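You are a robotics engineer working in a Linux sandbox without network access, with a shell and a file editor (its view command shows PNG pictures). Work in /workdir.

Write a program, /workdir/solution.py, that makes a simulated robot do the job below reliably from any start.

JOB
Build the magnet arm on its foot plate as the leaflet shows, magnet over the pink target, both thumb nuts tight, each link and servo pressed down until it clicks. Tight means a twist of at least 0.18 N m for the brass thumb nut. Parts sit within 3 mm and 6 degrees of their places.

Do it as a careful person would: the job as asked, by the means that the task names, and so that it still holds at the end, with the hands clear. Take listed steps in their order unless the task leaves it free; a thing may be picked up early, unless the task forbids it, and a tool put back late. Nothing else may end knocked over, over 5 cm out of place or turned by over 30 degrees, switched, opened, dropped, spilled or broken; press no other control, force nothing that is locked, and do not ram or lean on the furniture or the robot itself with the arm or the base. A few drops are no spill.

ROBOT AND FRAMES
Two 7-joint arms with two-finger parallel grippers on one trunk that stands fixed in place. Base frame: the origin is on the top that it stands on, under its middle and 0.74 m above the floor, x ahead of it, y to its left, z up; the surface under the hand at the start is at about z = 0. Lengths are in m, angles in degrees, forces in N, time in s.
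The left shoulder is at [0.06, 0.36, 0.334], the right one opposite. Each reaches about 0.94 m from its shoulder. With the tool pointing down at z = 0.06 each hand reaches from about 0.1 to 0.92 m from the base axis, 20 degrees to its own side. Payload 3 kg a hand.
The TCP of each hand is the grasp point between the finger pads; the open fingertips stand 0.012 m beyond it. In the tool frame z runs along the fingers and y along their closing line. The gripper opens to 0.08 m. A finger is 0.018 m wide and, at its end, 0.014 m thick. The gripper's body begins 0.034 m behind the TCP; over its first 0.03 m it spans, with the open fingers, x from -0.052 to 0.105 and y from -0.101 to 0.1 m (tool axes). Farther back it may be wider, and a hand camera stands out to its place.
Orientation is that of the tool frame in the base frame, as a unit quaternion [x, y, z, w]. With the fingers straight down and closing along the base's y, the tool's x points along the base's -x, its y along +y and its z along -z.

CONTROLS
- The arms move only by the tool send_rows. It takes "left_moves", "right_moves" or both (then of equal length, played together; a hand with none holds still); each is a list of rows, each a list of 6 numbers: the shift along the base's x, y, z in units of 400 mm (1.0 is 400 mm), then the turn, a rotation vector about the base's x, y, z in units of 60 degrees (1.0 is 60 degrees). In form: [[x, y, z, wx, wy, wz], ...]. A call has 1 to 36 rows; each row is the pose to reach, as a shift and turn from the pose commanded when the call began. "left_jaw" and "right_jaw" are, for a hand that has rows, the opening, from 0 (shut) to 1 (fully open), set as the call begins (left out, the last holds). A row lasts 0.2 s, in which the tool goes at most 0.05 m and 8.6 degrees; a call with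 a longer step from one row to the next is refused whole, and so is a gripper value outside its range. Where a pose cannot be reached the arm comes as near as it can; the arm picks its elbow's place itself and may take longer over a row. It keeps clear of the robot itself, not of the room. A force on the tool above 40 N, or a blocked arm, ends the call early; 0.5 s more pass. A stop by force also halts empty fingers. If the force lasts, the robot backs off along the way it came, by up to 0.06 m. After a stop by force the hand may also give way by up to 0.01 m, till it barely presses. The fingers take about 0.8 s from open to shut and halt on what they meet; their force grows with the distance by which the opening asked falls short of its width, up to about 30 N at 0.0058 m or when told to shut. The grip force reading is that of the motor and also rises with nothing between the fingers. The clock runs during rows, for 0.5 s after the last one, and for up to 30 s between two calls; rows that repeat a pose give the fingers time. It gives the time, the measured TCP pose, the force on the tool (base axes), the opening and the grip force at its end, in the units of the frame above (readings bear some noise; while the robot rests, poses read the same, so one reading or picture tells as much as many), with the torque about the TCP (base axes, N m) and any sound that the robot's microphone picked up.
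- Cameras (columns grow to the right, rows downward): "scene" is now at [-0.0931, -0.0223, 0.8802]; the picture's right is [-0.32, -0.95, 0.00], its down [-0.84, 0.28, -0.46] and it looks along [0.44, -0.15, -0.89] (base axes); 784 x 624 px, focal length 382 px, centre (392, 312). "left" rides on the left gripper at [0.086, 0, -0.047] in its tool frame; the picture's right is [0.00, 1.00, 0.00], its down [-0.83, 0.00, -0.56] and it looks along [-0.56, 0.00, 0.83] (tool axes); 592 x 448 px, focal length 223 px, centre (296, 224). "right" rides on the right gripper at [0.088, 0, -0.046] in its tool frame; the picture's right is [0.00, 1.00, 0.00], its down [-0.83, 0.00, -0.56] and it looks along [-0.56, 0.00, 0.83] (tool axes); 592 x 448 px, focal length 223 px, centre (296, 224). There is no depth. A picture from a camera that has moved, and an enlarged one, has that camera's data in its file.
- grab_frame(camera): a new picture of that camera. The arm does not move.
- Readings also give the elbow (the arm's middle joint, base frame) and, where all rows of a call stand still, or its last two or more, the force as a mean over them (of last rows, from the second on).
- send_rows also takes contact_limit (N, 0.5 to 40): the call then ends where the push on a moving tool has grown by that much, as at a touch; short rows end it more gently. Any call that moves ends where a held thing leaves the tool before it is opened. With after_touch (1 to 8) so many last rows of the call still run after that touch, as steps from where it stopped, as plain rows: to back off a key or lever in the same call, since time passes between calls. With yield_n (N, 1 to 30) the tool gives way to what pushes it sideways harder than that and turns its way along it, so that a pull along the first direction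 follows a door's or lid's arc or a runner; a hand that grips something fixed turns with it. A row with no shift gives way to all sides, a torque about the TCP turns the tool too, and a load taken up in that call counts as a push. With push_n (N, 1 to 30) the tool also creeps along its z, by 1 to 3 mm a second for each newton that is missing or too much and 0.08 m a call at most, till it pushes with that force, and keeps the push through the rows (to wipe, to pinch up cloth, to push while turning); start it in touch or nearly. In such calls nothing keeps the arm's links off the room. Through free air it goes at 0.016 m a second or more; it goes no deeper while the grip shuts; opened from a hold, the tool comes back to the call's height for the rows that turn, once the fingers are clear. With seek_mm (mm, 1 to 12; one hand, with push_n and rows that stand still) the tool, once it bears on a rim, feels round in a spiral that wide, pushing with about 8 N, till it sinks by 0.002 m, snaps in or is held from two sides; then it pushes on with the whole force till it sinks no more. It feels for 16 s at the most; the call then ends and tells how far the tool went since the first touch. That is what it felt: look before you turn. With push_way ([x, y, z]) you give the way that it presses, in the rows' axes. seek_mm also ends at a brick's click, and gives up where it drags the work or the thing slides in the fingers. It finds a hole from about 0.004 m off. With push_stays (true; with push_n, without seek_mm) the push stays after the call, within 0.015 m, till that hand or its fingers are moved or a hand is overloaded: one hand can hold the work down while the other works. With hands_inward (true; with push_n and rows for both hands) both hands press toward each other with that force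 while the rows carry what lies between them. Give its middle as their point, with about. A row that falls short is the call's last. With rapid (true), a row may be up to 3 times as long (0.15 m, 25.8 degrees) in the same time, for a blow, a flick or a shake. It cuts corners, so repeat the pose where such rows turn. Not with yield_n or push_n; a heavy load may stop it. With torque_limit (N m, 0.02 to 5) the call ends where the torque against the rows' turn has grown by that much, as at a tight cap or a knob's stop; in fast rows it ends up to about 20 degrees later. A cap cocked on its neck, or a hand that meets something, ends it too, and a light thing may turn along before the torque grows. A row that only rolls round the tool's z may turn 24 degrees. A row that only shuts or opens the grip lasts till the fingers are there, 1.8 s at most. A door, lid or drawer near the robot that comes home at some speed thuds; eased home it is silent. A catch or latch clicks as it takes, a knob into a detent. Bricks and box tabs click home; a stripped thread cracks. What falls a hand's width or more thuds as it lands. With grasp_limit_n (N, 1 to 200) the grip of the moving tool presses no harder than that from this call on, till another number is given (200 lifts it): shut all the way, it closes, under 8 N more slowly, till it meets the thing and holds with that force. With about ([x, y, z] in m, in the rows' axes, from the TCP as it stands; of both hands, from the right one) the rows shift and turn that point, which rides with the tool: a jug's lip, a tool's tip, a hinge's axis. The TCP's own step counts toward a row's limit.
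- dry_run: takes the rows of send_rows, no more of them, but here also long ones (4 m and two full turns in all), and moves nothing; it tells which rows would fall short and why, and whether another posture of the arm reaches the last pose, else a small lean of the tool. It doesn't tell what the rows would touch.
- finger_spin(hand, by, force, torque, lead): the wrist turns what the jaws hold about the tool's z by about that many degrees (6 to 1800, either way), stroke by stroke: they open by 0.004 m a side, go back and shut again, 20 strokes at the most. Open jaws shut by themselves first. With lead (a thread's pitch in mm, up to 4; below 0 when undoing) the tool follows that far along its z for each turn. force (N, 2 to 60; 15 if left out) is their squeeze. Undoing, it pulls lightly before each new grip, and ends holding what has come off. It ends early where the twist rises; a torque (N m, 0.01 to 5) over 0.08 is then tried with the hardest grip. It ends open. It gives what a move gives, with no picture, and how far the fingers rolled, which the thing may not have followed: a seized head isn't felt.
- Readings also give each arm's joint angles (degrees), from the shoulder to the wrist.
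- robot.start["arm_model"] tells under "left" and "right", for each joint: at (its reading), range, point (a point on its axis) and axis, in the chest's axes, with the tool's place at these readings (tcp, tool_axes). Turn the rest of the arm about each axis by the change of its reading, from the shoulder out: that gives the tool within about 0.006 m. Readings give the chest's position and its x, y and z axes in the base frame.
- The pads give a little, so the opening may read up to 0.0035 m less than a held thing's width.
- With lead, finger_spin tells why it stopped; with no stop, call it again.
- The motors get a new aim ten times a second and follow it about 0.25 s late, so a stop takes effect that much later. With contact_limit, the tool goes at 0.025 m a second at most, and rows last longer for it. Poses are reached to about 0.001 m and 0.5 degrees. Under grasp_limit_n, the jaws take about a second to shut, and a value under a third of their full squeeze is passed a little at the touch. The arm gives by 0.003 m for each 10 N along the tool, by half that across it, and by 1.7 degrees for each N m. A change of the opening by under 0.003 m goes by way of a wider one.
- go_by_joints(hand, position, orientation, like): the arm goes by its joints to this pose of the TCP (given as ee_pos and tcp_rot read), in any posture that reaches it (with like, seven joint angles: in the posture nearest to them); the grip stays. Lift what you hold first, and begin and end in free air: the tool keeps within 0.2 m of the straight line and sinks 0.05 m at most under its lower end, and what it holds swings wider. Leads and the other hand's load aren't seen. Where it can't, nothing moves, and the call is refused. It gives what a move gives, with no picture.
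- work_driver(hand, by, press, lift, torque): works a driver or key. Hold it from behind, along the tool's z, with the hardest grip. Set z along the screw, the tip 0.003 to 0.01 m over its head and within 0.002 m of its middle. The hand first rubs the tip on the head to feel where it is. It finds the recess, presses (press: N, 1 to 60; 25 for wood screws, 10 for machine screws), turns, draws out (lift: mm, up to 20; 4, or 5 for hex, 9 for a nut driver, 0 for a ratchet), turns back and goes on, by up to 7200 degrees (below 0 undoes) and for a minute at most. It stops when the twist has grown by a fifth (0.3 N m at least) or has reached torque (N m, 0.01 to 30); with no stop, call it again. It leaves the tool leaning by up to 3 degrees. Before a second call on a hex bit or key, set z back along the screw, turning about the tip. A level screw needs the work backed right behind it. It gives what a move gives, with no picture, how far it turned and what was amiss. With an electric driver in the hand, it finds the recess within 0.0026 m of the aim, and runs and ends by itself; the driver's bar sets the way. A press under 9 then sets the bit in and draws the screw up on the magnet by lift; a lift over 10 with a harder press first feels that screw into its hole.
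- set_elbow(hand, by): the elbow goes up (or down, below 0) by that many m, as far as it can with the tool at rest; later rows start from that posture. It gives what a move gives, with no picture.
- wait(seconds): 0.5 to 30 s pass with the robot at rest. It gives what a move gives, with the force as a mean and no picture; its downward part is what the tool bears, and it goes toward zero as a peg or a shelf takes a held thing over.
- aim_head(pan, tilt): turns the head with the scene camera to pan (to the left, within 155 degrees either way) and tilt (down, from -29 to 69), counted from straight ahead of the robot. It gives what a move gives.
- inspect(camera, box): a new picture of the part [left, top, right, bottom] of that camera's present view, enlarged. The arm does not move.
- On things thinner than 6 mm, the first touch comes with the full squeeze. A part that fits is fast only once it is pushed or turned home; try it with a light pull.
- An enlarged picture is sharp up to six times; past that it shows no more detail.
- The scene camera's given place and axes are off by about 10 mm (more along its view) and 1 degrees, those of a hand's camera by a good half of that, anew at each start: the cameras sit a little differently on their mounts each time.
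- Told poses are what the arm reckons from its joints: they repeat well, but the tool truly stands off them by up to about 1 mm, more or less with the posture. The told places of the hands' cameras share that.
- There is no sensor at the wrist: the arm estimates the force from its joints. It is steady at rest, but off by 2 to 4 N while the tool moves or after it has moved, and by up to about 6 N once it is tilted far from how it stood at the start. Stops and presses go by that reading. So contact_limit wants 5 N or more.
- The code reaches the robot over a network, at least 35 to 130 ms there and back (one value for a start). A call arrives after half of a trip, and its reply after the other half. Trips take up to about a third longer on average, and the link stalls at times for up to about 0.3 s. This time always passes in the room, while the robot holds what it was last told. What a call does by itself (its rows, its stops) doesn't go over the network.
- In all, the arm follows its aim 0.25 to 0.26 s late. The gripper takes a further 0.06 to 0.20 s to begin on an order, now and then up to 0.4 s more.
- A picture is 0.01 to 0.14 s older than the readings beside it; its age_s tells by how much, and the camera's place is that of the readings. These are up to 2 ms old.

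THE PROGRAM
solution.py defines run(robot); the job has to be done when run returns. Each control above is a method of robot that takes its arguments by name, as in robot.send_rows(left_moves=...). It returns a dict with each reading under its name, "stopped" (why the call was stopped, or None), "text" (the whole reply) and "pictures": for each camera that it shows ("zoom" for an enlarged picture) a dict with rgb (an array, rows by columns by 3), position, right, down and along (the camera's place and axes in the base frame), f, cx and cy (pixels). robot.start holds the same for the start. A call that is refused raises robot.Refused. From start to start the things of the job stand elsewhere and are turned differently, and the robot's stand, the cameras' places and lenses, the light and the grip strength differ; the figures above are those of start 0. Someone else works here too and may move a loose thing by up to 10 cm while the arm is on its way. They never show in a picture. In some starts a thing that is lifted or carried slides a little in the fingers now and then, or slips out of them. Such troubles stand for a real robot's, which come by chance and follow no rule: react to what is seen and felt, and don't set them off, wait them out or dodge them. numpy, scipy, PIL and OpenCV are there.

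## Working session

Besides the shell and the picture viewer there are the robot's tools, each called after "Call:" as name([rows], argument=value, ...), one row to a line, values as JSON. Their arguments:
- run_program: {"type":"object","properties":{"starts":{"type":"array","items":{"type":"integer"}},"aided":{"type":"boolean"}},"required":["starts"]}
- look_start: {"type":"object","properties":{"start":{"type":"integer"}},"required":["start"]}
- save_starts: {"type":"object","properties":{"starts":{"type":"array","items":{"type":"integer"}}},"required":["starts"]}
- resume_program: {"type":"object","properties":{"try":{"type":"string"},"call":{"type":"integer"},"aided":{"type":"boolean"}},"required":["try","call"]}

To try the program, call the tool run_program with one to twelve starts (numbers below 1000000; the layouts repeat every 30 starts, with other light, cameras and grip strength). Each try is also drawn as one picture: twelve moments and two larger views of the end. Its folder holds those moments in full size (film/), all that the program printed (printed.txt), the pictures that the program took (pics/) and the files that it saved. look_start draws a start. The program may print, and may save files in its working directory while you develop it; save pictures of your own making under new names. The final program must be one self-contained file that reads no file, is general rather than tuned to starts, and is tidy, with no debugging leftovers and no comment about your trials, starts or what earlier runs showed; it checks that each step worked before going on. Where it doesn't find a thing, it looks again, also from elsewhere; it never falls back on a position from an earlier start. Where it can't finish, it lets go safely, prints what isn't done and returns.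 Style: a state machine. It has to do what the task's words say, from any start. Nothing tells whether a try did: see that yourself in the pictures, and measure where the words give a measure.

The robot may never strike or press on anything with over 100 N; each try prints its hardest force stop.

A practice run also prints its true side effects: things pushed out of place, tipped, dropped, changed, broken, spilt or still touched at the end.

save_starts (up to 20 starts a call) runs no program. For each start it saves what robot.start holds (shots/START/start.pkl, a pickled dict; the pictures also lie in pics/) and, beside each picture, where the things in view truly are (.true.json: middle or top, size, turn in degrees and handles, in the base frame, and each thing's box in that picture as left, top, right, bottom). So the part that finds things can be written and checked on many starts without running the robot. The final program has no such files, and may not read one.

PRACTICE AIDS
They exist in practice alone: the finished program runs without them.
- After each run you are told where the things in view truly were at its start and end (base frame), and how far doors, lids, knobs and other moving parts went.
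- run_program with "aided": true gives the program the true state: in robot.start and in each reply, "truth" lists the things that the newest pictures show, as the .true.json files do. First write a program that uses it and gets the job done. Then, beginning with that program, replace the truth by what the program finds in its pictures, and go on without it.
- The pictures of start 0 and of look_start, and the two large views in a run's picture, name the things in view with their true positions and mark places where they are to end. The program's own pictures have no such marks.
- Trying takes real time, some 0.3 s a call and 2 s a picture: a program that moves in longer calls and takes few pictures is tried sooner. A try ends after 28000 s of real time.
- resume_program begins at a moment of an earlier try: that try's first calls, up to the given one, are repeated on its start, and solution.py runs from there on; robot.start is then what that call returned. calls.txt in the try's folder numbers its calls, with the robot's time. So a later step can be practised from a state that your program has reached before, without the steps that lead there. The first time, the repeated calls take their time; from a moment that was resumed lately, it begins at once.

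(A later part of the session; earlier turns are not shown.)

```bash
cd /workdir; ls; ls dev; wc -l src/*; cat dev/_a.py
```

```text
dev
pics
runs
shots
solution.py
src
src_old
start0
_a.py
_b.py
a.py
ba.py
bound.pkl
build.py
calls.py
cams.pkl
core.py
data.py
dbg.py
dims.pkl
e1.py
e2.py
e3.py
e4.py
e4a.py
e5.py
ed.py
f1.py
f2.py
f3.py
f4.py
f5.py
final.py
g1.py
kin.py
lay.py
lg.sh
m1.py
m2.py
m3.py
mc.py
meas.pkl
mk.sh
mk2.sh
models.py
mont.py
n1.py
n2.py
n3.py
ov.py
p1.py
p2.py
p3.py
p4.py
p5.py
p6.py
q1.py
q2.py
q3.py
q4.py
q5.py
r1.py
r2.py
r3.py
r4.py
r5.py
rep.py
resumes.txt
show.py
t1.py
t2.py
t3.py
t4.py
t5.py
t6.py
t7.py
t8.py
t9.py
ty.pkl
vis.py
x1.py
x2.py
x3.py
x4.py
xlib.py
xlib2.py
     7 src/0_doc.txt
   113 src/a_geometry.py
   107 src/b_kinematics.py
   181 src/c_shapes.py
   373 src/d_parts.py
   178 src/e_fitting.py
    69 src/f_body.py
   206 src/g_rig.py
   301 src/h_space.py
   166 src/i_finding.py
   299 src/j_scene.py
   263 src/k_planner.py
   640 src/l_job.py
  2903 total
from rep import *
for k in (CORE,COIL,NUT): print(k.name,sum(g.seats for g in k.grips),len(k.grips),sum(g.seats for g in k.pinches),len(k.pinches),sorted({round(math.degrees(math.asin(g.pose[2,0]))) for g in k.pinches if g.seats and lean(g.pose)<78}))
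print([round(tilt(t)) for t in BRACKET.twins])
def chain(j,th):
    for _ in range(5):
        t0=time.time(); p=j.planner.next_plan([th])
        if not p: print('  none'); break
        print('  ',p.arm.name,'seat' if p.step else 'tug' if p.grip.loose else 'move',round(tilt(th.pose)),round(tilt(p.goal)),round(tilt(p.settled)),round(lean(th.pose@p.grip.pose)),round(lean(p.goal@p.grip.pose)),round(p.cost),p.goal[:3,3].round(3),round(time.time()-t0,1))
        if p.step: break
        j.scene.forget(th); th=Thing(th.kind,p.settled).laid(); j.scene.loose.append(th)
j=load('036_start163','685_CHOOSE',False); th=[t for t in j.scene.loose if t.kind is BRACKET][0]; th.pose=BRACKET.reversed(th.pose); chain(j,th)
j=load('036_start169','610_CHOOSE',False); th=[t for t in j.scene.loose if t.kind is CORE][0]; chain(j,th)
j=load('035_start137','590_CHOOSE',False); th=[t for t in j.scene.loose if t.kind is CORE][0]; chain(j,th)
```

```bash
cd /workdir; cat src/k_planner.py
```

```text
# ---------------------------------------------------------------- choosing hands, grips and places

@dataclass
class Plan:
    """A hand takes a thing to a goal: the seat of a step, or (with no step) a place on the table."""
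    thing: Thing
    arm: Arm
    grip: Grip
    goal: np.ndarray
    settled: np.ndarray
    step: Step | None
    cost: float
    short: float = 0.0
    retreat: np.ndarray | None = None

    @property
    def hover(self):
        """How high over its goal the thing is looked at."""
        return hover_over(self.step)


def hover_over(step):
    return max(0.06, step.depth * MM + 0.03) if step else 0.04


def first(plans):
    return next(filter(None, plans), None)


def cheapest(plans, among=None):
    return min(islice(filter(None, plans), among), key=lambda plan: plan.cost, default=None)


def easier(plan, than):
    return plan if plan and plan.cost < than.cost - 12 else None


class Planner:
    """Decides what to move next. Plans that went wrong are liked less from then on."""

    def __init__(self, rig, scene):
        self.rig, self.scene = rig, scene
        self.setbacks, self.bad_places, self.random = Counter(), [], np.random.default_rng(0)

    def spaces(self, without, until=0, snug=False):
        return [self.scene.space(arm, without, until, 0.5 * MM, snug) for arm in self.rig.arms]

    def dislike(self, plan, blame=1.0):
        self.setbacks[plan.arm, plan.grip] += 6 * blame
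        self.setbacks[plan.arm, plan.thing.kind] += 2 * blame
        if blame == 1 and not plan.step:
            self.bad_places.append(plan.goal[:3, 3])

    def picks(self, thing, grips, spaces, bound, useful=bool):
        """The ways to take a thing, each with its cost, as long as one could still cost less than bound()."""
        poses = {grip: thing.pose @ grip.pose for grip in grips}
        costs = {grip: grip.cost + lean(pose) / 10 for grip, pose in poses.items()
                 if lean(pose) < 62 and table_room(pose, grip.opening) > 0 and useful(grip)}
        for grip in sorted(costs, key=costs.get):
            if costs[grip] > bound():
                return
            for space in spaces:
                access = space.approach(thing, grip)
                if access:
                    cost = costs[grip] + access.cost + self.setbacks[space.arm, grip] + self.setbacks[space.arm, thing.kind]
                    if not (grip.loose or self.scene.has_entered(thing)):
                        cost += space.lift_cost(poses[grip], access.joints, grip, thing.kind)
                    if cost < math.inf:
                        yield space, grip, cost

    def pick_cost(self, thing, until=0, without=(), useful=bool):
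        least, spaces = math.inf, self.spaces([thing, *without], until)
        for *_, cost in islice(self.picks(thing, thing.grips, spaces, lambda: least - 8, useful), 20):
            least = min(least, cost)
        return least

    def transfer(self, thing, goals, step, spaces, spaces_at_goal):
        """The best plan that takes a thing to one of the goals(grip), or None."""
        best, compared, at_goal = None, 0, dict(zip(spaces, spaces_at_goal))

        def bound():
            return best.cost if best else math.inf

        for space, grip, cost in self.picks(thing, thing.grips, spaces, lambda: bound() - 9, goals):
            for goal in goals(grip):
                pose = goal.pose @ grip.pose
                total = cost + goal.cost + lean(pose) / 10
                stroke = raised(pose, goal.short), raised(pose, hover_over(step))
                access = total < bound() and at_goal[space].access(*stroke, grip.opening)
                if access and total + access.cost < bound():
                    best = Plan(thing, space.arm, grip, goal.pose, goal.settled, step, total + access.cost, goal.short)
            compared += bool(best)
            if compared > 16:
                break
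        return best

    def seat_is_free(self, thing, without=()):
        """Whether a hand will have room at a thing's seat, for a nut all the way round."""
        number = self.scene.step_of(thing)
        step, seats = STEPS[number], thing.kind.alike(self.scene.seat(number))
        spaces, grips = self.spaces([thing, *without], number, True), [grip for grip in thing.kind.grips if grip.seats]
        if step.finish is Finish.TIGHTEN:
            return min(spaces[0].hand_room(seat @ grips[0].pose, grips[0].width + 8 * MM) for seat in seats) > MM
        return any(space.access(seat @ grip.pose, raised(seat @ grip.pose, hover_over(step)), grip.opening)
                   for grip, seat, space in product(grips, seats, spaces))

    def install(self, thing, without=()):
        """The best plan that takes a thing straight to its seat when its step is due, or None."""
        number = self.scene.step_of(thing)
        seats = thing.kind.alike(self.scene.seat(number))
        shorts = [short for short in (0, 8, 16, 32) if not short or (not thing.upright and short < STEPS[number].depth - 30)]

        def goals(grip):
            return [Goal(seat, seat, short / 4, short * MM) for short, seat in product(shorts, seats)
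                    if grip.seats and lean(seat @ grip.pose) < 78]

        spaces = [self.spaces([thing, *without], number, snug) for snug in (False, True)]
        return self.transfer(thing, goals, STEPS[number], *spaces)

    def neighbours(self, thing, place):
        """The other parts near a place that could be moved, the nearest first."""
        distance = {other: math.dist(other.middle[:2], place[:2]) for other in self.scene.loose
                    if other is not thing and other.kind is not BLOCK and not other.in_block}
        return [other for other in sorted(distance, key=distance.get) if distance[other] < 0.2]

    def seat_neighbours(self, thing):
        return self.neighbours(thing, self.scene.seat(self.scene.step_of(thing))[:3, 3])

    def places(self, thing):
        """Places on the table for a thing, how far it stays clear of all else there, and how little each is liked:
        they should be roomy, near it, and not near the tower, the walls or the arms' feet."""
        scene, places = self.scene, Ground.PLACES[::10, ::10].reshape(-1, 3)
        obstacles = np.r_[scene.obstacles([thing]), scene.obstacles([thing], len(STEPS)), MAST, self.rig.feet]
        taken = (~grown(scene.bare, 12) | (Ground.X[:, None] < 0.06)).astype(np.uint8)
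        for x, y, _, radius in obstacles[obstacles[:, 2] < 0.3]:
            cv2.circle(taken, (round((y - Ground.Y[0]) / Ground.CELL), round((x - Ground.X[0]) / Ground.CELL)),
                       math.ceil(radius / Ground.CELL), 1, -1)
        room = cv2.distanceTransform(1 - taken, cv2.DIST_L2, 5)[::10, ::10].ravel() * Ground.CELL - thing.shape.radius
        cost = 0.06 * np.linalg.norm(places - thing.middle, axis=1) - np.minimum(room, 0.09)
        cost += 0.5 * np.maximum(0, 0.2 - scene.walls.room(places))
        shunned = [(arm.kinematics.shoulder, 0.28) for arm in self.rig.arms] + [(scene.built[0].pose[:3, 3], 0.17)]
        for centre, radius in shunned:
            cost += 0.5 * np.maximum(0, radius - np.linalg.norm(places[:, :2] - centre[:2], axis=1))
        order = np.argsort(cost)
        return places[order], room[order], cost[order]

    def clearings(self, thing):
        """The best free places for a thing, well apart from each other and from those that did not work."""
        places, room, _ = self.places(thing)
        passed, chosen = [thing.middle] + self.bad_places, []
        for place in places[room > 0.01]:
            if len(chosen) < 12 and min(math.dist(place[:2], other[:2]) for other in passed + chosen) > 0.05:
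                chosen.append(place)
        return chosen

    def prospect(self, thing, ignored):
        """The cost of a thing's next move: to its seat or, if it has fallen over, to a less tilted rest."""
        plan, rests = self.install(thing, ignored), thing.kind.rests_up_to(tilt(thing.pose) - 7)
        return min(plan.cost if plan else math.inf, self.pick_cost(
            thing, 0, ignored, lambda grip: any(thing.kind.landing(grip, rest) for rest in rests)))

    def move_to(self, thing, place, rest, spaces, ignored):
        """A plan that lays a thing in a rest at a place, turned so that it can go on from there; or None."""
        turns = [frame(place) @ turn("z", heading(thing.pose) + yaw) for yaw in range(0, 360, 30)]
        twins = [np.eye(4)] + [turn("z", 180)] * (thing.kind.folds == 2 and rest == 0)

        def goals(grip):
            landing = thing.kind.landing(grip, rest)
            return [landing.moved(motion) for motion in turns] if landing else []

        found = []
        for _ in range(4):
            plan = self.transfer(thing, goals, None, spaces, spaces)
            if not plan:
                break
            onward = self.prospect(Thing(thing.kind, plan.settled).laid(), ignored)
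            if onward < math.inf:
                found.append(replace(plan, cost=plan.cost + max(0, onward - 15)))
            if onward < 22:
                break
            used = plan.settled @ inverse(thing.kind.landing(plan.grip, rest).settled)
            turns = [motion for motion in turns if min(gap(motion @ twin, used)[1] for twin in twins) > 45]
        return cheapest(found)

    def relocation(self, thing, righting=-10):
        """A plan that moves a thing to a clearing, where it lies less tilted by `righting` degrees or more; or None."""
        rests = thing.kind.rests_up_to(tilt(thing.pose) - righting)
        if not rests or self.pick_cost(thing) == math.inf:
            return None
        spaces, places = self.spaces([thing]), self.clearings(thing)
        ignored = [thing] + ([] if self.seat_is_free(thing) else self.seat_neighbours(thing))
        return first(cheapest((self.move_to(thing, place, rest, spaces, ignored) for place in places), 3)
                     for rest in rests)

    def tug(self, thing):
        """A plan that drags a thing out of a tight spot to a better place nearby, and tips it if it lies askew."""
        places, _, costs = self.places(thing)
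        shifts, askew = (places - thing.middle) * (1, 1, 0), (tilt(thing.pose) + 45) % 90 - 45
        tip = math.copysign(0.3, askew) * (abs(askew) > 20) * unit(np.cross(thing.pose[:3, 2], UP))
        tipped = thing.kind.grounded(frame(thing.middle) @ twist(np.r_[0, 0, 0, tip]) @ frame(-thing.middle) @ thing.pose)
        distance = np.linalg.norm(shifts, axis=1)
        better = tip.any() | ((distance > 0.025) & (costs < costs[distance.argmin()] - 0.008))
        wanted = np.flatnonzero((distance < 0.22) & better)
        wanted = wanted[np.sort(thinned(shifts[wanted], 0.035))]
        best, grips = None, thing.loose_grips(self.random)
        for space, grip, cost in islice(self.picks(thing, grips, self.spaces([thing]), lambda: 30), 60):
            joints = space.approach(thing, grip).joints
            for shift, extra in zip(shifts[wanted], 200 * (costs[wanted] - costs.min())):
                if best and cost + extra > best.cost:
                    break
                if space.can_tug(thing, grip, joints, shift):
                    goal = frame(shift) @ tipped
                    if space.hand_room(raised(goal @ grip.pose, tug_lift(thing)), grip.opening) < 0:
                        goal, extra = thing.kind.grounded(frame(shift) @ thing.pose), extra + 15
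                    best = cheapest([best, Plan(thing, space.arm, grip, goal, goal, None, cost + extra)])
        return best

    def make_room(self, near, helps):
        """A plan that moves one of some parts, or the first of several, whose going helps; or None."""
        groups = [[other] for other in near] + [near[:count] for count in range(2, len(near) + 1)]
        return first(first(map(self.relocation, group)) for group in groups if helps(group))

    def make_room_at(self, thing):
        stuck = self.pick_cost(thing) == math.inf
        return self.make_room(self.neighbours(thing, thing.middle), lambda group: (
            self.pick_cost(thing, 0, group) < math.inf if stuck else self.install(thing, group)))

    def rescue(self):
        """A plan that moves a part which the growing arm would soon put out of reach, or None."""
        for thing in self.scene.loose:
            number = self.scene.step_of(thing)
            if len(self.scene.built) < number < len(STEPS):
                later = self.pick_cost(thing, number)
                if later > 18 and self.pick_cost(thing) < later - 6:
                    plan = self.relocation(thing)
                    if plan:
                        return plan
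        return None

    def options(self, due):
        """Plans for the parts that are due (None where there is no such plan), the best sort first."""
        due = [thing for thing in due if self.scene.over_seat(thing) < math.inf] or due
        yield self.rescue()
        if not self.seat_is_free(due[0]):
            yield self.make_room(self.seat_neighbours(due[0]), partial(self.seat_is_free, due[0]))
        standing, lying = [thing for thing in due if thing.upright], [thing for thing in due if not thing.upright]
        plan = (cheapest(map(self.install, standing)) or first(self.relocation(thing, 7) for thing in lying)
                or cheapest(map(self.install, lying)) or first(map(self.relocation, due)))
        if plan and plan.cost > 28 and plan.step:
            yield easier(self.relocation(plan.thing), plan)
        if plan and plan.cost > 28 and self.pick_cost(plan.thing) > 28:
            yield easier(self.tug(plan.thing), plan)
        yield plan
        yield first(map(self.make_room_at, due))
        yield first(map(self.tug, due))

    def next_plan(self, due):
        """The best plan, with smaller margins around things only if there is no other; or None."""
        for self.scene.caution in (1.0, 0.3, 0.0):
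            plan = first(self.options(due))
            if plan:
                return plan
        return None
```

```bash
cd /workdir; cat src/d_parts.py
```

```text
# ---------------------------------------------------------------- the kit (sizes in mm)

def notched(x0, x1, top, axle_x, axle_z, corners):
    """A side plate with a slot, open below, for a servo's axle."""
    outline = span(x0, x1, 0, top, (0, 0) + corners)
    slot = np.r_[[[axle_x - 7.4, 0]], arc(7.4, axle_x, axle_z, 180, 0, 10), [[axle_x + 7.4, 0]]]
    return np.r_[outline[:8], slot, outline[8:]]


def joint_servo(length, width, height, axle_z, axle_y, label):
    return Shape(
        Prism("black", oblong(length, width), 0, height, soft=0.9),
        Prism("steel", ring(7, 0, axle_z), -axle_y, axle_y, "y", soft=0.4),
        Prism("black", ring(2.1, 0, axle_z, 16), -axle_y - 0.1, axle_y + 0.1, "y"),
        Prism("steel", span(*label), -length / 2 - 0.1, length / 2 + 0.1, "x"))


def thumb_nut(rim):
    return Shape(Prism("yellow", ring(6.5), 0, 5, holes=[ring(2.8, sides=20)], soft=0.5),
                 Prism("yellow", rim, 5, 16, holes=[ring(2.8, sides=20)]))


@dataclass(eq=False)
class Grip:
    """The tool's pose in a part's frame, the width between the pads, how much less it is liked,
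    and whether the part can be seated with it or only moved about on the table.
    A loose grip does not lie flat on the part's faces and only serves to tug it along."""
    pose: np.ndarray
    width: float
    cost: float
    seats: bool
    loose: bool = False

    @property
    def opening(self):
        return min(self.width + 11 * MM, 0.08)


PAD = frame((0, 0, 4 * MM))
LENS = np.array([87, 0, -47]) * MM


def grips(x, z, width, yaws, cost=0.0, seats=True, angles=(0, 15, -15, 30, -30, 45, -45)):
    """Grips from above, straight and leaning about the closing line with the fingertips no lower."""
    found = []
    for angle in angles:
        lift = 8 * (math.cos(math.radians(angle)) - 1) + 9 * abs(math.sin(math.radians(angle)))
        found += [Grip(tool_down((x * MM, 0, (z + lift) * MM), yaw) @ PAD @ turn("y", angle) @ inverse(PAD),
                       width * MM, cost, seats) for yaw in yaws]
    return found


def pinches(x, z, width, yaws, cost=0.0, seats=True, face=0):
    """Grips from all round a closing line, with that line in the middle of the pads or nearer their ends.
    Where the faces reach `face` mm around the line, the pads may also stay that much short of it."""
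    offsets = [(0, 0), (0, 4), (4, 4), (-4, 4)] + [(aside, face) for aside in (0, 6, -6) if face]
    return [Grip(tool_down((x * MM, 0, z * MM), yaw) @ turn("y", angle) @ frame(-PAD[:3, 3] - (aside * MM, 0, back * MM)),
                 width * MM, cost + abs(aside) / 3 + back / 2, seats)
            for yaw, angle, (aside, back) in product(yaws, range(0, 360, 15), offsets)]


@dataclass
class Goal:
    """Where a thing is brought, where it then comes to lie, and how much less that is liked.
    A part that slides home by its own weight may be let go `short` of its seat."""
    pose: np.ndarray
    settled: np.ndarray
    cost: float = 0.0
    short: float = 0.0

    def moved(self, motion):
        return Goal(motion @ self.pose, motion @ self.settled, self.cost)


ALONG, ACROSS, ANY_WAY = (0, 180), (90, 270), range(0, 360, 30)


@dataclass(eq=False)
class Kind:
    """A kind of thing. Its frame stands on its foot; `folds` is how often it repeats in a turn.
    `top_grips` are for when it stands, `pinch_lines` for when it has fallen over.
    A `reversible` thing looks the same upside down, but snaps only one way up."""
    name: str
    paint: str
    folds: int
    shape: Shape
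    top_grips: list = ()
    pinch_lines: list = ()
    reversible: bool = False

    @property
    def round(self):
        return self.folds > 4

    def alike(self, pose):
        """Poses in which the thing looks and fits the same."""
        count = min(self.folds, 12)
        return [pose @ turn("z", 360 * k / count) for k in range(count)]

    def reversed(self, pose):
        return pose @ frame(self.shape.middle) @ turn("x", 180) @ frame(-self.shape.middle)

    def grounded(self, pose, floor=0.0):
        """A pose moved up or down until the thing touches a floor."""
        return raised(pose, floor - carry(pose, self.shape.corners)[:, 2].min())

    @cached_property
    def centre(self):
        return self.shape.skin.mean(0)

    def shows_side(self, grip):
        """Whether the hand's camera sees the held thing enough from the side to tell how it is tilted."""
        return not self.round or abs(unit(carry(grip.pose, LENS) - self.shape.middle)[2]) < 0.95

    def usable(self, grips):
        """The grips that keep the gripper clear of the thing itself and, for seating it, the camera's view too."""
        own = spheres(np.r_[self.shape.points[::3], self.shape.skin], 0)
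        tree = cKDTree(own[:, :3])

        def clear(grip):
            strokes = product((0, 0.015), (grip.width + 3 * MM, grip.opening))
            return not (grip.seats and tree.query(carry(grip.pose, LENS))[0] < 0.02) and all(
                gripper_room(backed(grip.pose, back), opening, own) > 0.5 * MM for back, opening in strokes)

        return [replace(grip, seats=grip.seats and self.shows_side(grip)) for grip in filter(clear, grips)]

    @cached_property
    def grips(self):
        return self.usable(self.top_grips)

    @cached_property
    def pinches(self):
        return self.usable(grip for line in self.pinch_lines for grip in pinches(*line))

    @cached_property
    def rests(self):
        """The ways in which the thing can lie on the table, the least tilted first."""
        faces, found = ConvexHull(self.shape.corners).equations, []
        heights = -(faces[:, :3] @ self.centre + faces[:, 3])
        for face, height in sorted(zip(faces, heights), key=lambda pair: pair[1]):
            stable = height < heights[faces[:, :3] @ face[:3] > 0.96].min() + 0.1 * MM
            stable &= (faces[:, :3] @ (self.centre + height * face[:3]) + faces[:, 3]).max() < 0.3 * MM
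            slope, yaw = math.degrees(math.acos(np.clip(-face[2], -1, 1))), math.degrees(math.atan2(face[1], face[0]))
            rest = raised(turn("y", slope) @ turn("z", 0 if self.round or abs(face[2]) > 0.999 else -yaw), -face[3])
            if stable and height < 4 * self.shape.high[1] and all(
                    pose[2, :3] @ rest[2, :3] < 0.9 for other in found for pose in self.alike(other)):
                found.append(rest)
        return sorted(found, key=tilt)

    def rests_up_to(self, degrees):
        return [number for number, rest in enumerate(self.rests) if tilt(rest) <= degrees]

    @cache
    def landing(self, grip, number):
        """How a thing held with a grip is let go over the origin so that it comes to lie in one of its rests:
        flat if the gripper clears the table so, else on an edge over which it tips back. None if it cannot be."""
        for tip, rest in product((0, 10, -10, 20, -20, 30, -30, 45, -45), self.alike(self.rests[number])):
            if abs((rest @ grip.pose)[2, 1]) < 0.2 and lean(rest @ grip.pose @ turn("y", tip)) < 65:
                rest = frame(-carry(rest, self.shape.middle) * (1, 1, 0)) @ rest
                edge = carry(rest, self.shape.corners)
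                tipped = [twist(np.r_[0, 0, 0, math.radians(share * tip) * (rest @ grip.pose)[:3, 1]]) for share in (1, 1.4, 1.7)]
                edge = edge[carry(tipped[0], edge)[:, 2].argmin()]
                tipped = [self.grounded(frame(edge) @ pose @ frame(-edge) @ rest) for pose in tipped]
                rising = np.diff([carry(pose, self.centre)[2] for pose in tipped]).min() >= 0
                if rising and table_room(tipped[0] @ grip.pose, grip.opening) > MM:
                    return Goal(tipped[0], rest, abs(tip) / 5)
        return None

    @cached_property
    def twins(self):
        """The turns about its middle after which the thing takes about the same room."""
        size, found = self.shape.high - self.shape.low, []
        for rotation in sorted(Rotation.create_group("O").as_matrix(), key=lambda matrix: -matrix.trace() - matrix[2, 2]):
            twin = frame(self.shape.middle - rotation @ self.shape.middle, rotation)
            same = [pose for other in found for pose in self.alike(other) + [self.reversed(other)] * self.reversible]
            if np.abs(np.abs(rotation) @ size - size).max() < 9 * MM and all(gap(pose, twin)[1] > 35 for pose in same):
                found.append(twin)
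        return found


PLATE = Kind("foot plate", "pink", 1, Shape(
    Prism("wood", span(-72, 172.2, -49.9, 49.9), 0, 12, soft=0.4),
    Prism("pink", ring(24.1, 137.3, sides=48), 12, 12.1, holes=[ring(15.2, 137.3, sides=48)]),
    Prism("pink", ring(6, 137.3), 12, 12.1),
    *[Prism("yellow", ring(6.2, x, sides=6, phase=30), 12, 45.4) for x in (-43, 43)],
    *[Prism("steel", ring(2.5, x, sides=16), 45.4, 57.7, soft=1) for x in (-43, 43)],
    *[Prism("steel", ring(4.3, x, y, 16), 12, 12.7, soft=0.3) for x in (-62.3, 162.4) for y in (-40.1, 40.1)]))

CARD = Kind("leaflet", "white", 1, Shape(
    Prism("white", [(0, 0), (193, 0), (135, 265)], -210, 210, "x"), grain=6 * MM))

BLOCK = Kind("wood block", "wood", 4, Shape(Prism("wood", oblong(50, 50), 0, 50, holes=[ring(3.4, sides=16)])))

BASE_SERVO = Kind("base servo", "black", 2, Shape(
    Prism("black", oblong(46, 32), 0, 38, soft=0.9),
    Prism("black", oblong(104.2, 22, radius=5.2), 32.5, 36, holes=[ring(2.8, x, sides=20) for x in (-43, 43)]),
    Prism("steel", ring(11.1), 38, 40.1),
    Prism("steel", oblong(14, 8), 40.1, 47, soft=0.8),
), grips(0, 27, 32, ALONG) + grips(0, 38, 32, ALONG, cost=2) + grips(0, 53, 14, ACROSS, cost=9),
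    [(0, 26, 32, ALONG), (0, 12, 32, ALONG, 2), (0, 14, 46, ACROSS, 2, False, 13)])

NUT = Kind("brass thumb nut", "yellow", 18, thumb_nut(ring(1, sides=36) * np.tile([[13.1], [12.4]], (18, 1))),
           grips(0, 17.5, 26, ANY_WAY, angles=[0]) + grips(0, 17.5, 26, ANY_WAY, seats=False, angles=[-40, -20, 20, 40]),
           [(0, 10.5, 26, ANY_WAY, 0, False), (0, 8.5, 26, ANY_WAY, 1, False)])

TURNTABLE = Kind("grey turntable", "grey", 2, Shape(
    Prism("grey", ring(27.5, sides=40), 0, 9, holes=[oblong(14.7, 8.7)]),
    Prism("grey", oblong(42.3, 34.2), 9, 21, holes=[oblong(37.3, 29.3)]),
), grips(0, 22.5, 34.4, ALONG) + grips(0, 22.5, 42.3, ACROSS, cost=2)
    + grips(0, 14.5, 55, (-45, -25, 25, 45, 135, 155, 205, 225), cost=5),
    [(0, 5.5, 55, ANY_WAY)])

SHOULDER_SERVO = Kind("shoulder servo", "black", 2, joint_servo(36, 28, 52, 38, 18.4, (-11.2, 11.2, 20.6, 32)),
                      grips(0, 40, 36, ACROSS) + grips(0, 40, 36.8, ALONG, cost=3),
                      [(0, 36, 36, ACROSS, 0, True, 10), (0, 16, 36, ACROSS, 2, False, 10), (0, 38, 36.8, ALONG, 2), (0, 14, 28, ALONG, 2, False, 10)])

RED_LINK = Kind("red link", "red", 2, Shape(
    *[Prism("red", notched(-18, 18, 97, 0, 12, (4.2, 4.2)), 14.4 * s, 17.4 * s, "y") for s in (-1, 1)],
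    *[Prism("red", oblong(36, 34.8), low, high) for low, high in ((26.3, 30.5), (60.3, 64.3), (94.1, 97))],
    Prism("red", oblong(36, 34.8), 97, 109, holes=[oblong(30.9, 22.9)], soft=0.6),
), grips(0, 100, 34.8, ALONG) + grips(0, 103, 36, ACROSS, cost=1),
    [(0, 98, 34.8, ALONG), (0, 62, 34.8, ALONG), (0, 101, 36, ACROSS), (0, 28, 34.8, ALONG, 2, False),
     (0, 62, 36, ACROSS, 4, False), (0, 28, 36, ACROSS, 5, False)])

ELBOW_SERVO = Kind("elbow servo", "black", 2, joint_servo(30, 22, 42, 31, 15.5, (-8.1, 8.1, 15.7, 27.1)),
                   grips(0, 31, 30, ACROSS) + grips(0, 31, 31, ALONG, cost=3),
                   [(0, 29, 30, ACROSS, 0, True, 8), (0, 14, 30, ACROSS, 2, False, 8), (0, 31, 31, ALONG, 2),
                    (0, 11, 22, ALONG, 2, False, 8)])

YELLOW_LINK = Kind("yellow link", "yellow", 1, Shape(
    *[Prism("yellow", notched(-71, 71, 24, -41, 10, (4.8, 0)), 11.4 * s, 14.45 * s, "y") for s in (-1, 1)],
    Prism("yellow", oblong(142, 28.9), 21, 24),
    Prism("yellow", oblong(17.8, 11.8, 57), 24, 35.8, soft=0.7),
), grips(-23, 17, 28.8, [180]) + grips(-23, 17, 28.8, [0], cost=2) + grips(-59, 17, 28.8, ALONG, cost=6)
    + grips(10, 17, 28.8, ALONG, seats=False) + grips(40, 24, 28.8, ALONG, cost=3, seats=False)
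    + grips(57, 37.5, 17.8, ACROSS, cost=6, seats=False),
    [(-20, 14, 28.8, ALONG), (-60, 14, 28.8, ALONG, 3), (15, 14, 28.8, ALONG, 0, False),
     (55, 14, 28.8, ALONG, 3, False), (57, 32, 17.8, ACROSS, 3, False), (57, 36, 17.8, ACROSS, 5, False)])

BRACKET = Kind("blue magnet bracket", "blue", 1, Shape(
    Prism("blue", span(-34.5, 34.5, -15, 15, (7.9, 0, 0, 7.9)), 0, 12,
          holes=[oblong(18.9, 12.9, -19.5), ring(9.5, 19.5)]),
), grips(-17, 14.5, 30, ALONG) + grips(0, 14.5, 69, ACROSS, cost=5) + grips(15, 14.5, 30, ALONG, cost=3, seats=False),
    [(-17, 7, 30, ALONG), (15, 7, 30, ALONG, 1, False), (0, 7, 69, ACROSS, 2)], reversible=True)

COIL = Kind("red magnet coil", "red", 360, Shape(
    Prism("white", ring(8.6), 0, 2.7, soft=0.4),
    Prism("red", ring(8.85), 2.7, 42.2),
    Prism("white", ring(13.65), 42.2, 52.6, holes=[ring(3.2, sides=20)], soft=0.4),
), grips(0, 55.5, 27, ANY_WAY), [(0, 48.5, 27, ALONG), (0, 22, 17.7, ANY_WAY, 1, False)])

CORE = Kind("steel magnet core", "steel", 6, Shape(
    Prism("steel", ring(3, sides=20), 0, 75),
    Prism("steel", ring(7.55, sides=6, phase=30), 75, 85.8, soft=0.4),
), grips(0, 88.5, 13.1, range(30, 390, 60)), [(0, 81.5, 14, ALONG), (0, 58, 6, ALONG, 4)])

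# From afar the nut's knurl is lost, and the core's shaft mirrors the wood so that only its head stands out.
PLAIN_NUT = Kind(NUT.name, "yellow", 360, thumb_nut(ring(12.8)))
CORE_IN_BLOCK = Kind(CORE.name, "white", 4, Shape(
    *BLOCK.shape.prisms, Prism("wood", ring(3, sides=20), 50, 79), Prism("white", ring(7.1), 79, 89.8)))


class Finish(Enum):
    """What makes a part fast once it is in its seat."""
    WEIGHT = auto()
    PUSH = auto()
    CLICK = auto()
    TIGHTEN = auto()


@dataclass(eq=False)
class Step:
    """A step of the leaflet. The part seats at (x, z) of the part of step `on`, after sliding `depth` down,
    and may be pressed with `force` (N) at the most."""
    kind: Kind
    on: int
    x: float
    z: float
    depth: float
    finish: Finish = Finish.PUSH
    force: float = 15

    @property
    def seat(self):
        return frame((self.x * MM, 0, self.z * MM))


STEPS = (
    Step(PLATE, 0, 0, 0, 0),
    Step(BASE_SERVO, 0, 0, 12.9, 12.5),
    Step(NUT, 0, -43, 48.9, 10.2, Finish.TIGHTEN),
    Step(NUT, 0, 43, 48.9, 10.2, Finish.TIGHTEN),
    Step(TURNTABLE, 1, 0, 40, 7, Finish.CLICK, 26),
    Step(SHOULDER_SERVO, 4, 0, 9, 12, Finish.CLICK, 26),
    Step(RED_LINK, 5, 0, 26.3, 26, Finish.CLICK, 26),
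    Step(ELBOW_SERVO, 6, 0, 97.3, 12, Finish.CLICK, 26),
    Step(YELLOW_LINK, 7, 41, 21, 21, Finish.CLICK, 22),
    Step(BRACKET, 8, 76.5, 24, 12, Finish.CLICK, 12),
    Step(COIL, 9, 19.5, -30.2, 42.2, Finish.WEIGHT),
    Step(CORE, 10, 0, -21.8, 75, Finish.WEIGHT),
)
FIRST_FRAIL, FIRST_AT_END = 5, 9


@dataclass(eq=False)
class Thing:
    kind: Kind
    pose: np.ndarray

    @property
    def shape(self):
        return self.kind.shape

    @property
    def middle(self):
        return carry(self.pose, self.shape.middle)

    @property
    def corners(self):
        return carry(self.pose, self.shape.corners)

    @property
    def floor(self):
        return self.corners[:, 2].min()

    @property
    def perched(self):
        """Whether the thing is up on the built arm."""
        return self.floor > 0.04

    @property
    def in_block(self):
        return self.kind is CORE and self.upright

    @property
    def upright(self):
        return tilt(self.pose) < 8

    @property
    def grips(self):
        return self.kind.grips if self.upright else self.kind.pinches

    def is_open_above(self, tool, opening):
        """Whether open fingers around the thing can go straight up without catching it."""
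        own = spheres(carry(self.pose, self.shape.cloud), 0)
        return all(gripper_room(raised(tool, rise), opening, own) > 0 for rise in (0.006, 0.012, 0.02, 0.035, 0.05))

    def loose_grips(self, random):
        """Grips from random sides that have some piece of the thing between the pads, the less wedged the better."""
        skin, own = carry(self.pose, self.shape.skin), spheres(carry(self.pose, self.shape.cloud), 0)
        turns = random.uniform((0, -55, -30), (360, 55, 30), (3000, 3))
        lowest = MM if self.floor < 4 * MM else self.floor + 1.5 * MM
        for spot, (yaw, swing, roll) in zip(random.choice(skin, len(turns)), turns):
            pose, width = tool_down(spot, yaw) @ turn("y", swing) @ turn("x", roll) @ inverse(PAD), 0.0
            for _ in range(3):
                pose = raised(pose, max(0, lowest - finger_heights(pose, width + 11 * MM)[0]))
                x, y, z = carry(inverse(pose), skin).T / MM
                held, near = y[(np.abs(x) < 7) & (z < 9.5) & (z > -10)], y[(np.abs(x) < 11) & (z < 13)]
                if not len(held):
                    break
                pose, width = pose @ frame((0, (near.min() + near.max()) / 2 * MM, 0)), np.ptp(near) * MM
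            else:
                wedge = np.ptp(near) - np.ptp(held)
                if wedge < 12 and 4 * MM < width < 0.072 and gripper_room(pose, width + 4 * MM, own) > 0:
                    yield Grip(inverse(self.pose) @ pose, width, wedge + abs(roll) / 10, False, True)

    def laid(self):
        """The thing itself. If it is round and has fallen over, its frame is turned so that its y axis is level."""
        if self.kind.round and 8 <= tilt(self.pose) <= 172:
            self.pose = self.pose @ turn("z", math.degrees(math.atan2(-self.pose[2, 1], -self.pose[2, 0])))
        return self
```

```bash
cd /workdir; sed -n 1,330p src/l_job.py
```

```text
# ---------------------------------------------------------------- the job

PITCH = 0.8 * MM
TIGHT = 0.2
DIPS = MM * np.array([(0, 0, 0), (0, -1, 0), (0, 1, 0), (1, 0, 0), (-1, 0, 0), *product((-1.4, 1.4), (-1.4, 1.4), [0])])


class State(Enum):
    SURVEY = auto()
    CALIBRATE = auto()
    SEARCH = auto()
    CHOOSE = auto()
    APPROACH = auto()
    GRASP = auto()
    TUG = auto()
    ALIGN = auto()
    SET_DOWN = auto()
    INSERT = auto()
    PRESS = auto()
    TIGHTEN = auto()
    RELEASE = auto()
    RECOVER = auto()
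    INSPECT = auto()
    GIVE_UP = auto()
    DONE = auto()


class Job:
    """The state machine. Each state is the method of that name and returns the next state."""

    PATIENCE = 20

    def __init__(self, robot):
        self.rig, self.scene = Rig(robot), Scene()
        self.finder, self.planner = Finder(self.rig, self.scene), Planner(self.rig, self.scene)
        self.uncalibrated, self.head_sighting, self.mapped = list(self.rig.arms), None, False
        self.plan, self.focus, self.plate_headings = None, np.zeros(3), {}
        self.effort, self.trouble, self.troubled_state = Counter(), None, None
        self.clicks_before, self.tries, self.wrong_way_up = 0, 0, False

    @property
    def due(self):
        """The number of the step that is to be done next."""
        return len(self.scene.built)

    @property
    def at_end(self):
        """Whether that step is one at the end of the arm's overhang."""
        return self.due >= FIRST_AT_END

    def run(self, state=State.SURVEY):
        while state is not State.DONE:
            if state in (State.RECOVER, State.CHOOSE) and self.effort[self.due] > self.PATIENCE:
                state = State.GIVE_UP
            DEV[0].state(self, state)  #D
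            try:
                state = getattr(self, state.name.lower())()
            except Exception as trouble:
                DEV[0].log("TROUBLE", trouble)  #D
                DEV[0].error(trouble)  #D
                self.trouble, self.troubled_state = trouble, state
                self.effort[self.due] += 1
                state = State.DONE if state is State.GIVE_UP else State.RECOVER

    def free_space(self, arm, without=()):
        """Parks the other arm and gives the space that this one may move in."""
        self.scene.space(self.rig.other(arm)).park()
        return self.scene.space(arm, without)

    def park_both(self):
        for arm in self.rig.arms:
            self.scene.space(arm).park()

    # ---- getting to know the table

    def survey(self):
        """Takes the arms out of the head's view and finds the leaflets, the wall and the foot plate."""
        head = self.rig.head
        for arm in self.rig.arms:
            if not arm.parked:
                arm.glide(raised(arm.pose, 0.08))
        self.park_both()
        head.aim((0, -15, 15)[self.effort[0] % 3], 62)
        self.finder.landmarks(head.lens)
        for strip in self.finder.strips(-0.1):
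            found = self.finder.identify(head, self.finder.ground(head, strip), PLATE, PLATE)
            if found:
                view, fit = found
                self.head_sighting = Sighting(view.told, inverse(view.pose) @ fit.pose, fit.weight)
                place = view.eye + (fit.pose[:3, 3] - view.eye) * view.eye[2] / (view.eye[2] - fit.pose[2, 3])
                self.scene.built = [Thing(PLATE, level(frame(place, fit.pose[:3, :3])))]
                return State.CALIBRATE
        raise Trouble("the foot plate is not to be seen")

    def calibrate(self):
        """Finds how a hand's camera sits on its mount, from pictures of the plate while the wrist turns."""
        arm, plate = self.uncalibrated[0], self.scene.built[0]
        space, sightings, guess = self.free_space(arm), [], plate.pose
        along = 0.05 + SIDES[arm.name] * (0.02 + 0.02 * (self.effort[1] % 3))
        for farther, wrist in ((0.09, -45), (0, -45), (0, 75), (0, -165)):
            spot = carry(guess, (along + SIDES[arm.name] * farther, 0, 0.16))
            joints = space.nearest_posture(tool_down(spot, 180), PARKED)
            if joints is None:
                continue
            joints[6] = wrist
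            space.travel(arm.kinematics.pose(joints), joints)
            view = arm.look(plate.corners, 0.02)
            for shifts in [(0, 0)], product((-0.015, 0, 0.015), (-0.012, 0.012)):
                fit = best_fit(view, PLATE, [plate.pose @ frame((x, y, 0)) for x, y in shifts], 0.012,
                               lambda pose: stiffness(pose, (15, 15, 15), (2, 2, 3)), arm.blinkers())
                if fit.score > 0.62:
                    break
            DEV[0].found(arm, view, PLATE, fit)  #D
            if fit.score > 0.55:
                sightings.append(Sighting(view.told, inverse(view.pose) @ fit.pose, fit.weight))
                first = len(self.uncalibrated) == len(self.rig.arms)
                arm.correction, plate.pose = reconcile(sightings, guess, 0.015 if first else 0.004)
        if len(sightings) < 3:
            raise Trouble(f"the {arm.name} camera does not show the foot plate well")
        self.uncalibrated.remove(arm)
        self.plate_headings[arm] = heading(plate.pose)
        if self.uncalibrated:
            return State.CALIBRATE
        head = self.rig.head
        head.correction = reconcile([self.head_sighting], plate.pose, 0.0005)[0]
        self.park_both()
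        self.finder.landmarks(head.look())
        self.focus = plate.middle
        return State.SEARCH

    def look_out(self, spot, facing, height=0.38):
        """Brings a hand's camera over the table to look at a spot, and returns that arm or None."""
        options = []
        for space in self.planner.spaces(()):
            for yaw in facing + np.arange(-150, 181, 30):
                pose = tool_down(spot + height * UP, yaw) @ frame((0.37 * height, 0, 0))
                joints, cost = space.postures(pose)
                if len(joints) and space.hand_room(pose, 0.08) > 0.03:
                    options.append((cost.min() + abs(yaw - facing) / 12, space, pose, joints[cost.argmin()]))
        if not options:
            return None
        _, space, pose, joints = min(options, key=lambda option: option[0])
        self.free_space(space.arm).travel(pose, joints)
        space.arm.jaws(0.08)
        return space.arm

    def views(self):
        """Cameras with their pictures of the table: of a hand that is out, of the head, then from more and more places.
        A thing for which there was no plan is first looked at from near by."""
        if self.troubled_state is State.CHOOSE:
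            self.look_out(self.focus * (1, 1, 0), 90 * self.effort[self.due], 0.26)
        for arm in self.rig.arms:
            if not arm.parked:
                yield arm, arm.look()
        self.park_both()
        for strip in self.finder.strips(self.focus[1]):
            yield self.rig.head, strip
        spots = [np.array([x, y, 0]) for x in (0.14, 0.36) for y in np.arange(self.scene.walls.side + 0.14, 0.5, 0.22)]
        spots.sort(key=lambda spot: math.dist(spot, self.focus))
        rounds = [(self.focus * (0, 1, 0) + (0.3, 0.13 * side, 0), 25 * side) for side in SIDES.values()]
        for spot, facing in rounds + [(spot, facing) for facing in (0, 180) for spot in spots]:
            arm = self.look_out(spot, facing)
            if arm:
                yield arm, arm.look()

    def search(self):
        """Looks for the missing parts: everywhere for the one that is due, a little for the others.
        The first time it also maps what else stands on the table."""
        scene, hand_views, kind = self.scene, 0, STEPS[self.due].kind

        def found():
            return any(thing.kind is kind for thing in scene.loose)

        for camera, view in self.views() if scene.missing() else ():
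            with suppress(Trouble):
                self.finder.scan(camera, view)
            hand_views += camera is not self.rig.head
            enough = 2 if not scene.missing() else 4 if self.mapped else 12
            if found() and (hand_views >= enough or (self.mapped and not scene.missing())):
                break
        if not self.mapped:
            self.finder.map_clutter()
            self.mapped = True
        if not found():
            scene.fallen.update(scene.missing())
            scene.loose = [thing for thing in scene.loose if thing.kind in (BLOCK, CORE)]
            self.effort[self.due] += 6
            raise Trouble(f"the {kind.name} is not to be found")
        return State.CHOOSE

    # ---- moving one part

    def choose(self):
        self.plan, self.wrong_way_up = None, False
        if self.due == len(STEPS) or self.rig.loosened:
            return State.INSPECT
        due = [thing for thing in self.scene.loose if thing.kind is STEPS[self.due].kind]
        if not due:
            return State.SEARCH
        self.effort[self.due] += 1
        self.plan, self.tries = self.planner.next_plan(due), 0
        self.focus = (self.plan.thing if self.plan else due[0]).middle
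        if not self.plan:
            self.scene.forget(due[0])
            raise Trouble(f"no hand can bring the {due[0].kind.name} to its seat")
        DEV[0].plan(self.plan)  #D
        return State.APPROACH

    def pick_access(self, space):
        thing, grip = self.plan.thing, self.plan.grip
        access = space.approach(thing, grip)
        if not access:
            raise Trouble(f"there is no room to grasp the {thing.kind.name}")
        return thing.pose @ grip.pose, access

    def locate(self, view, reach, doubt=False):
        """Measures the planned thing's pose anew."""
        thing = self.plan.thing
        fit = self.finder.refit(self.plan.arm, view, thing, reach, doubt)
        DEV[0].found(self.plan.arm, view, thing.kind, fit)  #D
        if fit.score < 0.4:
            self.scene.forget(thing)
            raise Mishap(f"the {thing.kind.name} is not where it was")
        thing.pose = fit.pose
        thing.laid()

    def approach(self):
        """Brings the open hand over the thing, making sure that it and its neighbours are still there."""
        arm, thing, grip = self.plan.arm, self.plan.thing, self.plan.grip
        self.free_space(arm)
        pose, access = self.pick_access(self.scene.space(arm, [thing]))
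        arm.jaws(grip.opening)
        self.scene.space(arm).travel(access.far, access.joints)
        known = len(self.scene.loose)
        self.finder.drop_the_moved(arm, arm.look())
        if len(self.scene.loose) < known:
            raise Mishap("something on the table has been moved")
        self.locate(arm.look(thing.corners, 0.015), 0.006, doubt=True)
        if gap(pose, thing.pose @ grip.pose)[1] > 20:
            return State.CHOOSE
        pose, access = self.pick_access(self.scene.space(arm, [thing]))
        if not (self.scene.space(arm, [thing]).can_glide(pose) and arm.can_reach(pose)):
            raise Trouble(f"the {arm.name} hand cannot get to the {thing.kind.name} this way")
        self.plan.retreat = unit(access.far[:3, 3] - pose[:3, 3])
        arm.glide(frame(0.04 * self.plan.retreat) @ pose, 0.1)
        self.locate(arm.look(thing.corners, 0.008), 0.003)
        return State.GRASP

    def grasp(self):
        arm, thing, grip = self.plan.arm, self.plan.thing, self.plan.grip
        pose = thing.pose @ grip.pose
        arm.glide(frame(0.032 * self.plan.retreat) @ pose, 0.1)
        arm.shift(arm.way_to(pose), 0.025, contact_limit=9)
        DEV[0].pose("down", arm, pose)  #D
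        self.scene.forget(thing)
        if gap(arm.pose, pose)[0] > 3 * MM:
            raise Trouble(f"the fingers met something over the {thing.kind.name}")
        if grip.loose:
            return State.TUG
        arm.jaws(0)
        DEV[0].pose("shut", arm, pose, grip.width)  #D
        if not -2.5 * MM < arm.width - grip.width < 1.5 * MM:
            raise Trouble(f"the fingers did not close well on the {thing.kind.name}")
        arm.load = Load(thing.kind, inverse(grip.pose), grip.width)
        if self.plan.step and self.scene.has_entered(thing):
            self.plan.goal = min(thing.kind.alike(self.plan.goal), key=lambda seat: gap(seat, thing.pose)[1])
            self.plan.goal[:2, 3] = thing.pose[:2, 3]
            self.clicks_before = self.rig.clicks
            return self.fastening
        self.plan.retreat = None
        arm.shift(lift_of(thing.kind) * UP, 0.06)
        return State.ALIGN

    def tug(self):
        """Draws a loosely held thing along the table, lets it go and looks for it again."""
        plan, arm = self.plan, self.plan.arm
        lifted, end = raised(arm.pose, tug_lift(plan.thing)), plan.goal @ plan.grip.pose
        drawn = frame((end - lifted)[:3, 3] * (1, 1, 0)) @ lifted
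        try:
            arm.stay(7, jaw=0, grasp_limit_n=8)
            DEV[0].pose("shut", arm, arm.pose, plan.grip.width)  #D
            for pose in lifted, drawn, raised(end, 4 * MM):
                if arm.shift(arm.way_to(pose), 0.025, contact_limit=9):
                    break
            DEV[0].pose("tugged", arm, plan.goal @ plan.grip.pose)  #D
        finally:
            arm.stay(4, jaw=max(arm.width + 0.01, plan.grip.opening), grasp_limit_n=200)
        self.leave(plan)
        return State.SEARCH

    def share_seen(self, tool):
        """How much of the seat the camera would see past the fingers and their load, from a pose of the tool."""
        arm, parent = self.plan.arm, self.scene.built[self.plan.step.on]
        lens = arm.lens_at(tool)
        points = carry(parent.pose, parent.shape.seen_from(carry(inverse(parent.pose), lens.eye), 3)[1])
        points = points[np.linalg.norm(points - self.mouth, axis=1) < 0.05]
        blockers = arm.blinkers(tool) + [Thing(arm.load.kind, tool @ arm.load.pose)]
        return (lens.shows(lens.pixels(points), 10) & ~hidden_by(blockers, points, lens.eye)).sum() / max(1, len(points))

    def sight_line(self):
        """A tool pose over the goal, and its posture, from which the camera sees the seat well; another at each try."""
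        plan, arm, pose = self.plan, self.plan.arm, self.tool_at_goal()
        space, above = self.scene.space(arm, snug=True), raised(pose, plan.hover)
        access = space.access(raised(pose, plan.short), above, arm.width)
        if not access:
            raise Trouble(f"the {arm.name} hand cannot reach the goal with this grip")
        if not plan.step:
            return above, access.joints
        side, options = unit(pose[:3, 1] * (1, 1, 0)), []
        for x, y in product((0, -25, 25, -60, 60), (0, -35, 35, -60, 60)):
            look = frame((x * np.cross(side, UP) + y * side) * MM) @ above
            joints, arrived = arm.kinematics.glide(access.joints, look)
            cost = space.awkwardness(joints)[0] / 100 + (math.hypot(x, y) / 135) ** 2
            if x == y == 0 or (arrived[0] and cost < 1 and space.stroke_room(above, look, arm.width, arm.load) > 8 * MM):
                options.append((cost - self.share_seen(look), look, joints[0]))
        options.sort(key=lambda option: option[0])
        DEV[0].log("sight", [(round(o[0], 2), np.round((o[1] - above)[:2, 3] * 1000)) for o in options[:3]], len(options))  #D
        return options[(self.tries - 1) % 3 % len(options)][1:]

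    @property
    def mouth(self):
        """Where the held part's foot stands when it first meets its seat."""
        return self.plan.goal[:3, 3] + self.plan.step.depth * MM * UP

    def measure_load(self, view):
        """Measures how the part lies in the fingers, also if it has slid or swung between the pads."""
        arm, kind = self.plan.arm, self.plan.arm.load.kind

        def fit_with(slides, swings, reach, slide, swing):
            spread = np.array([0.4, swing, 0.5])
```

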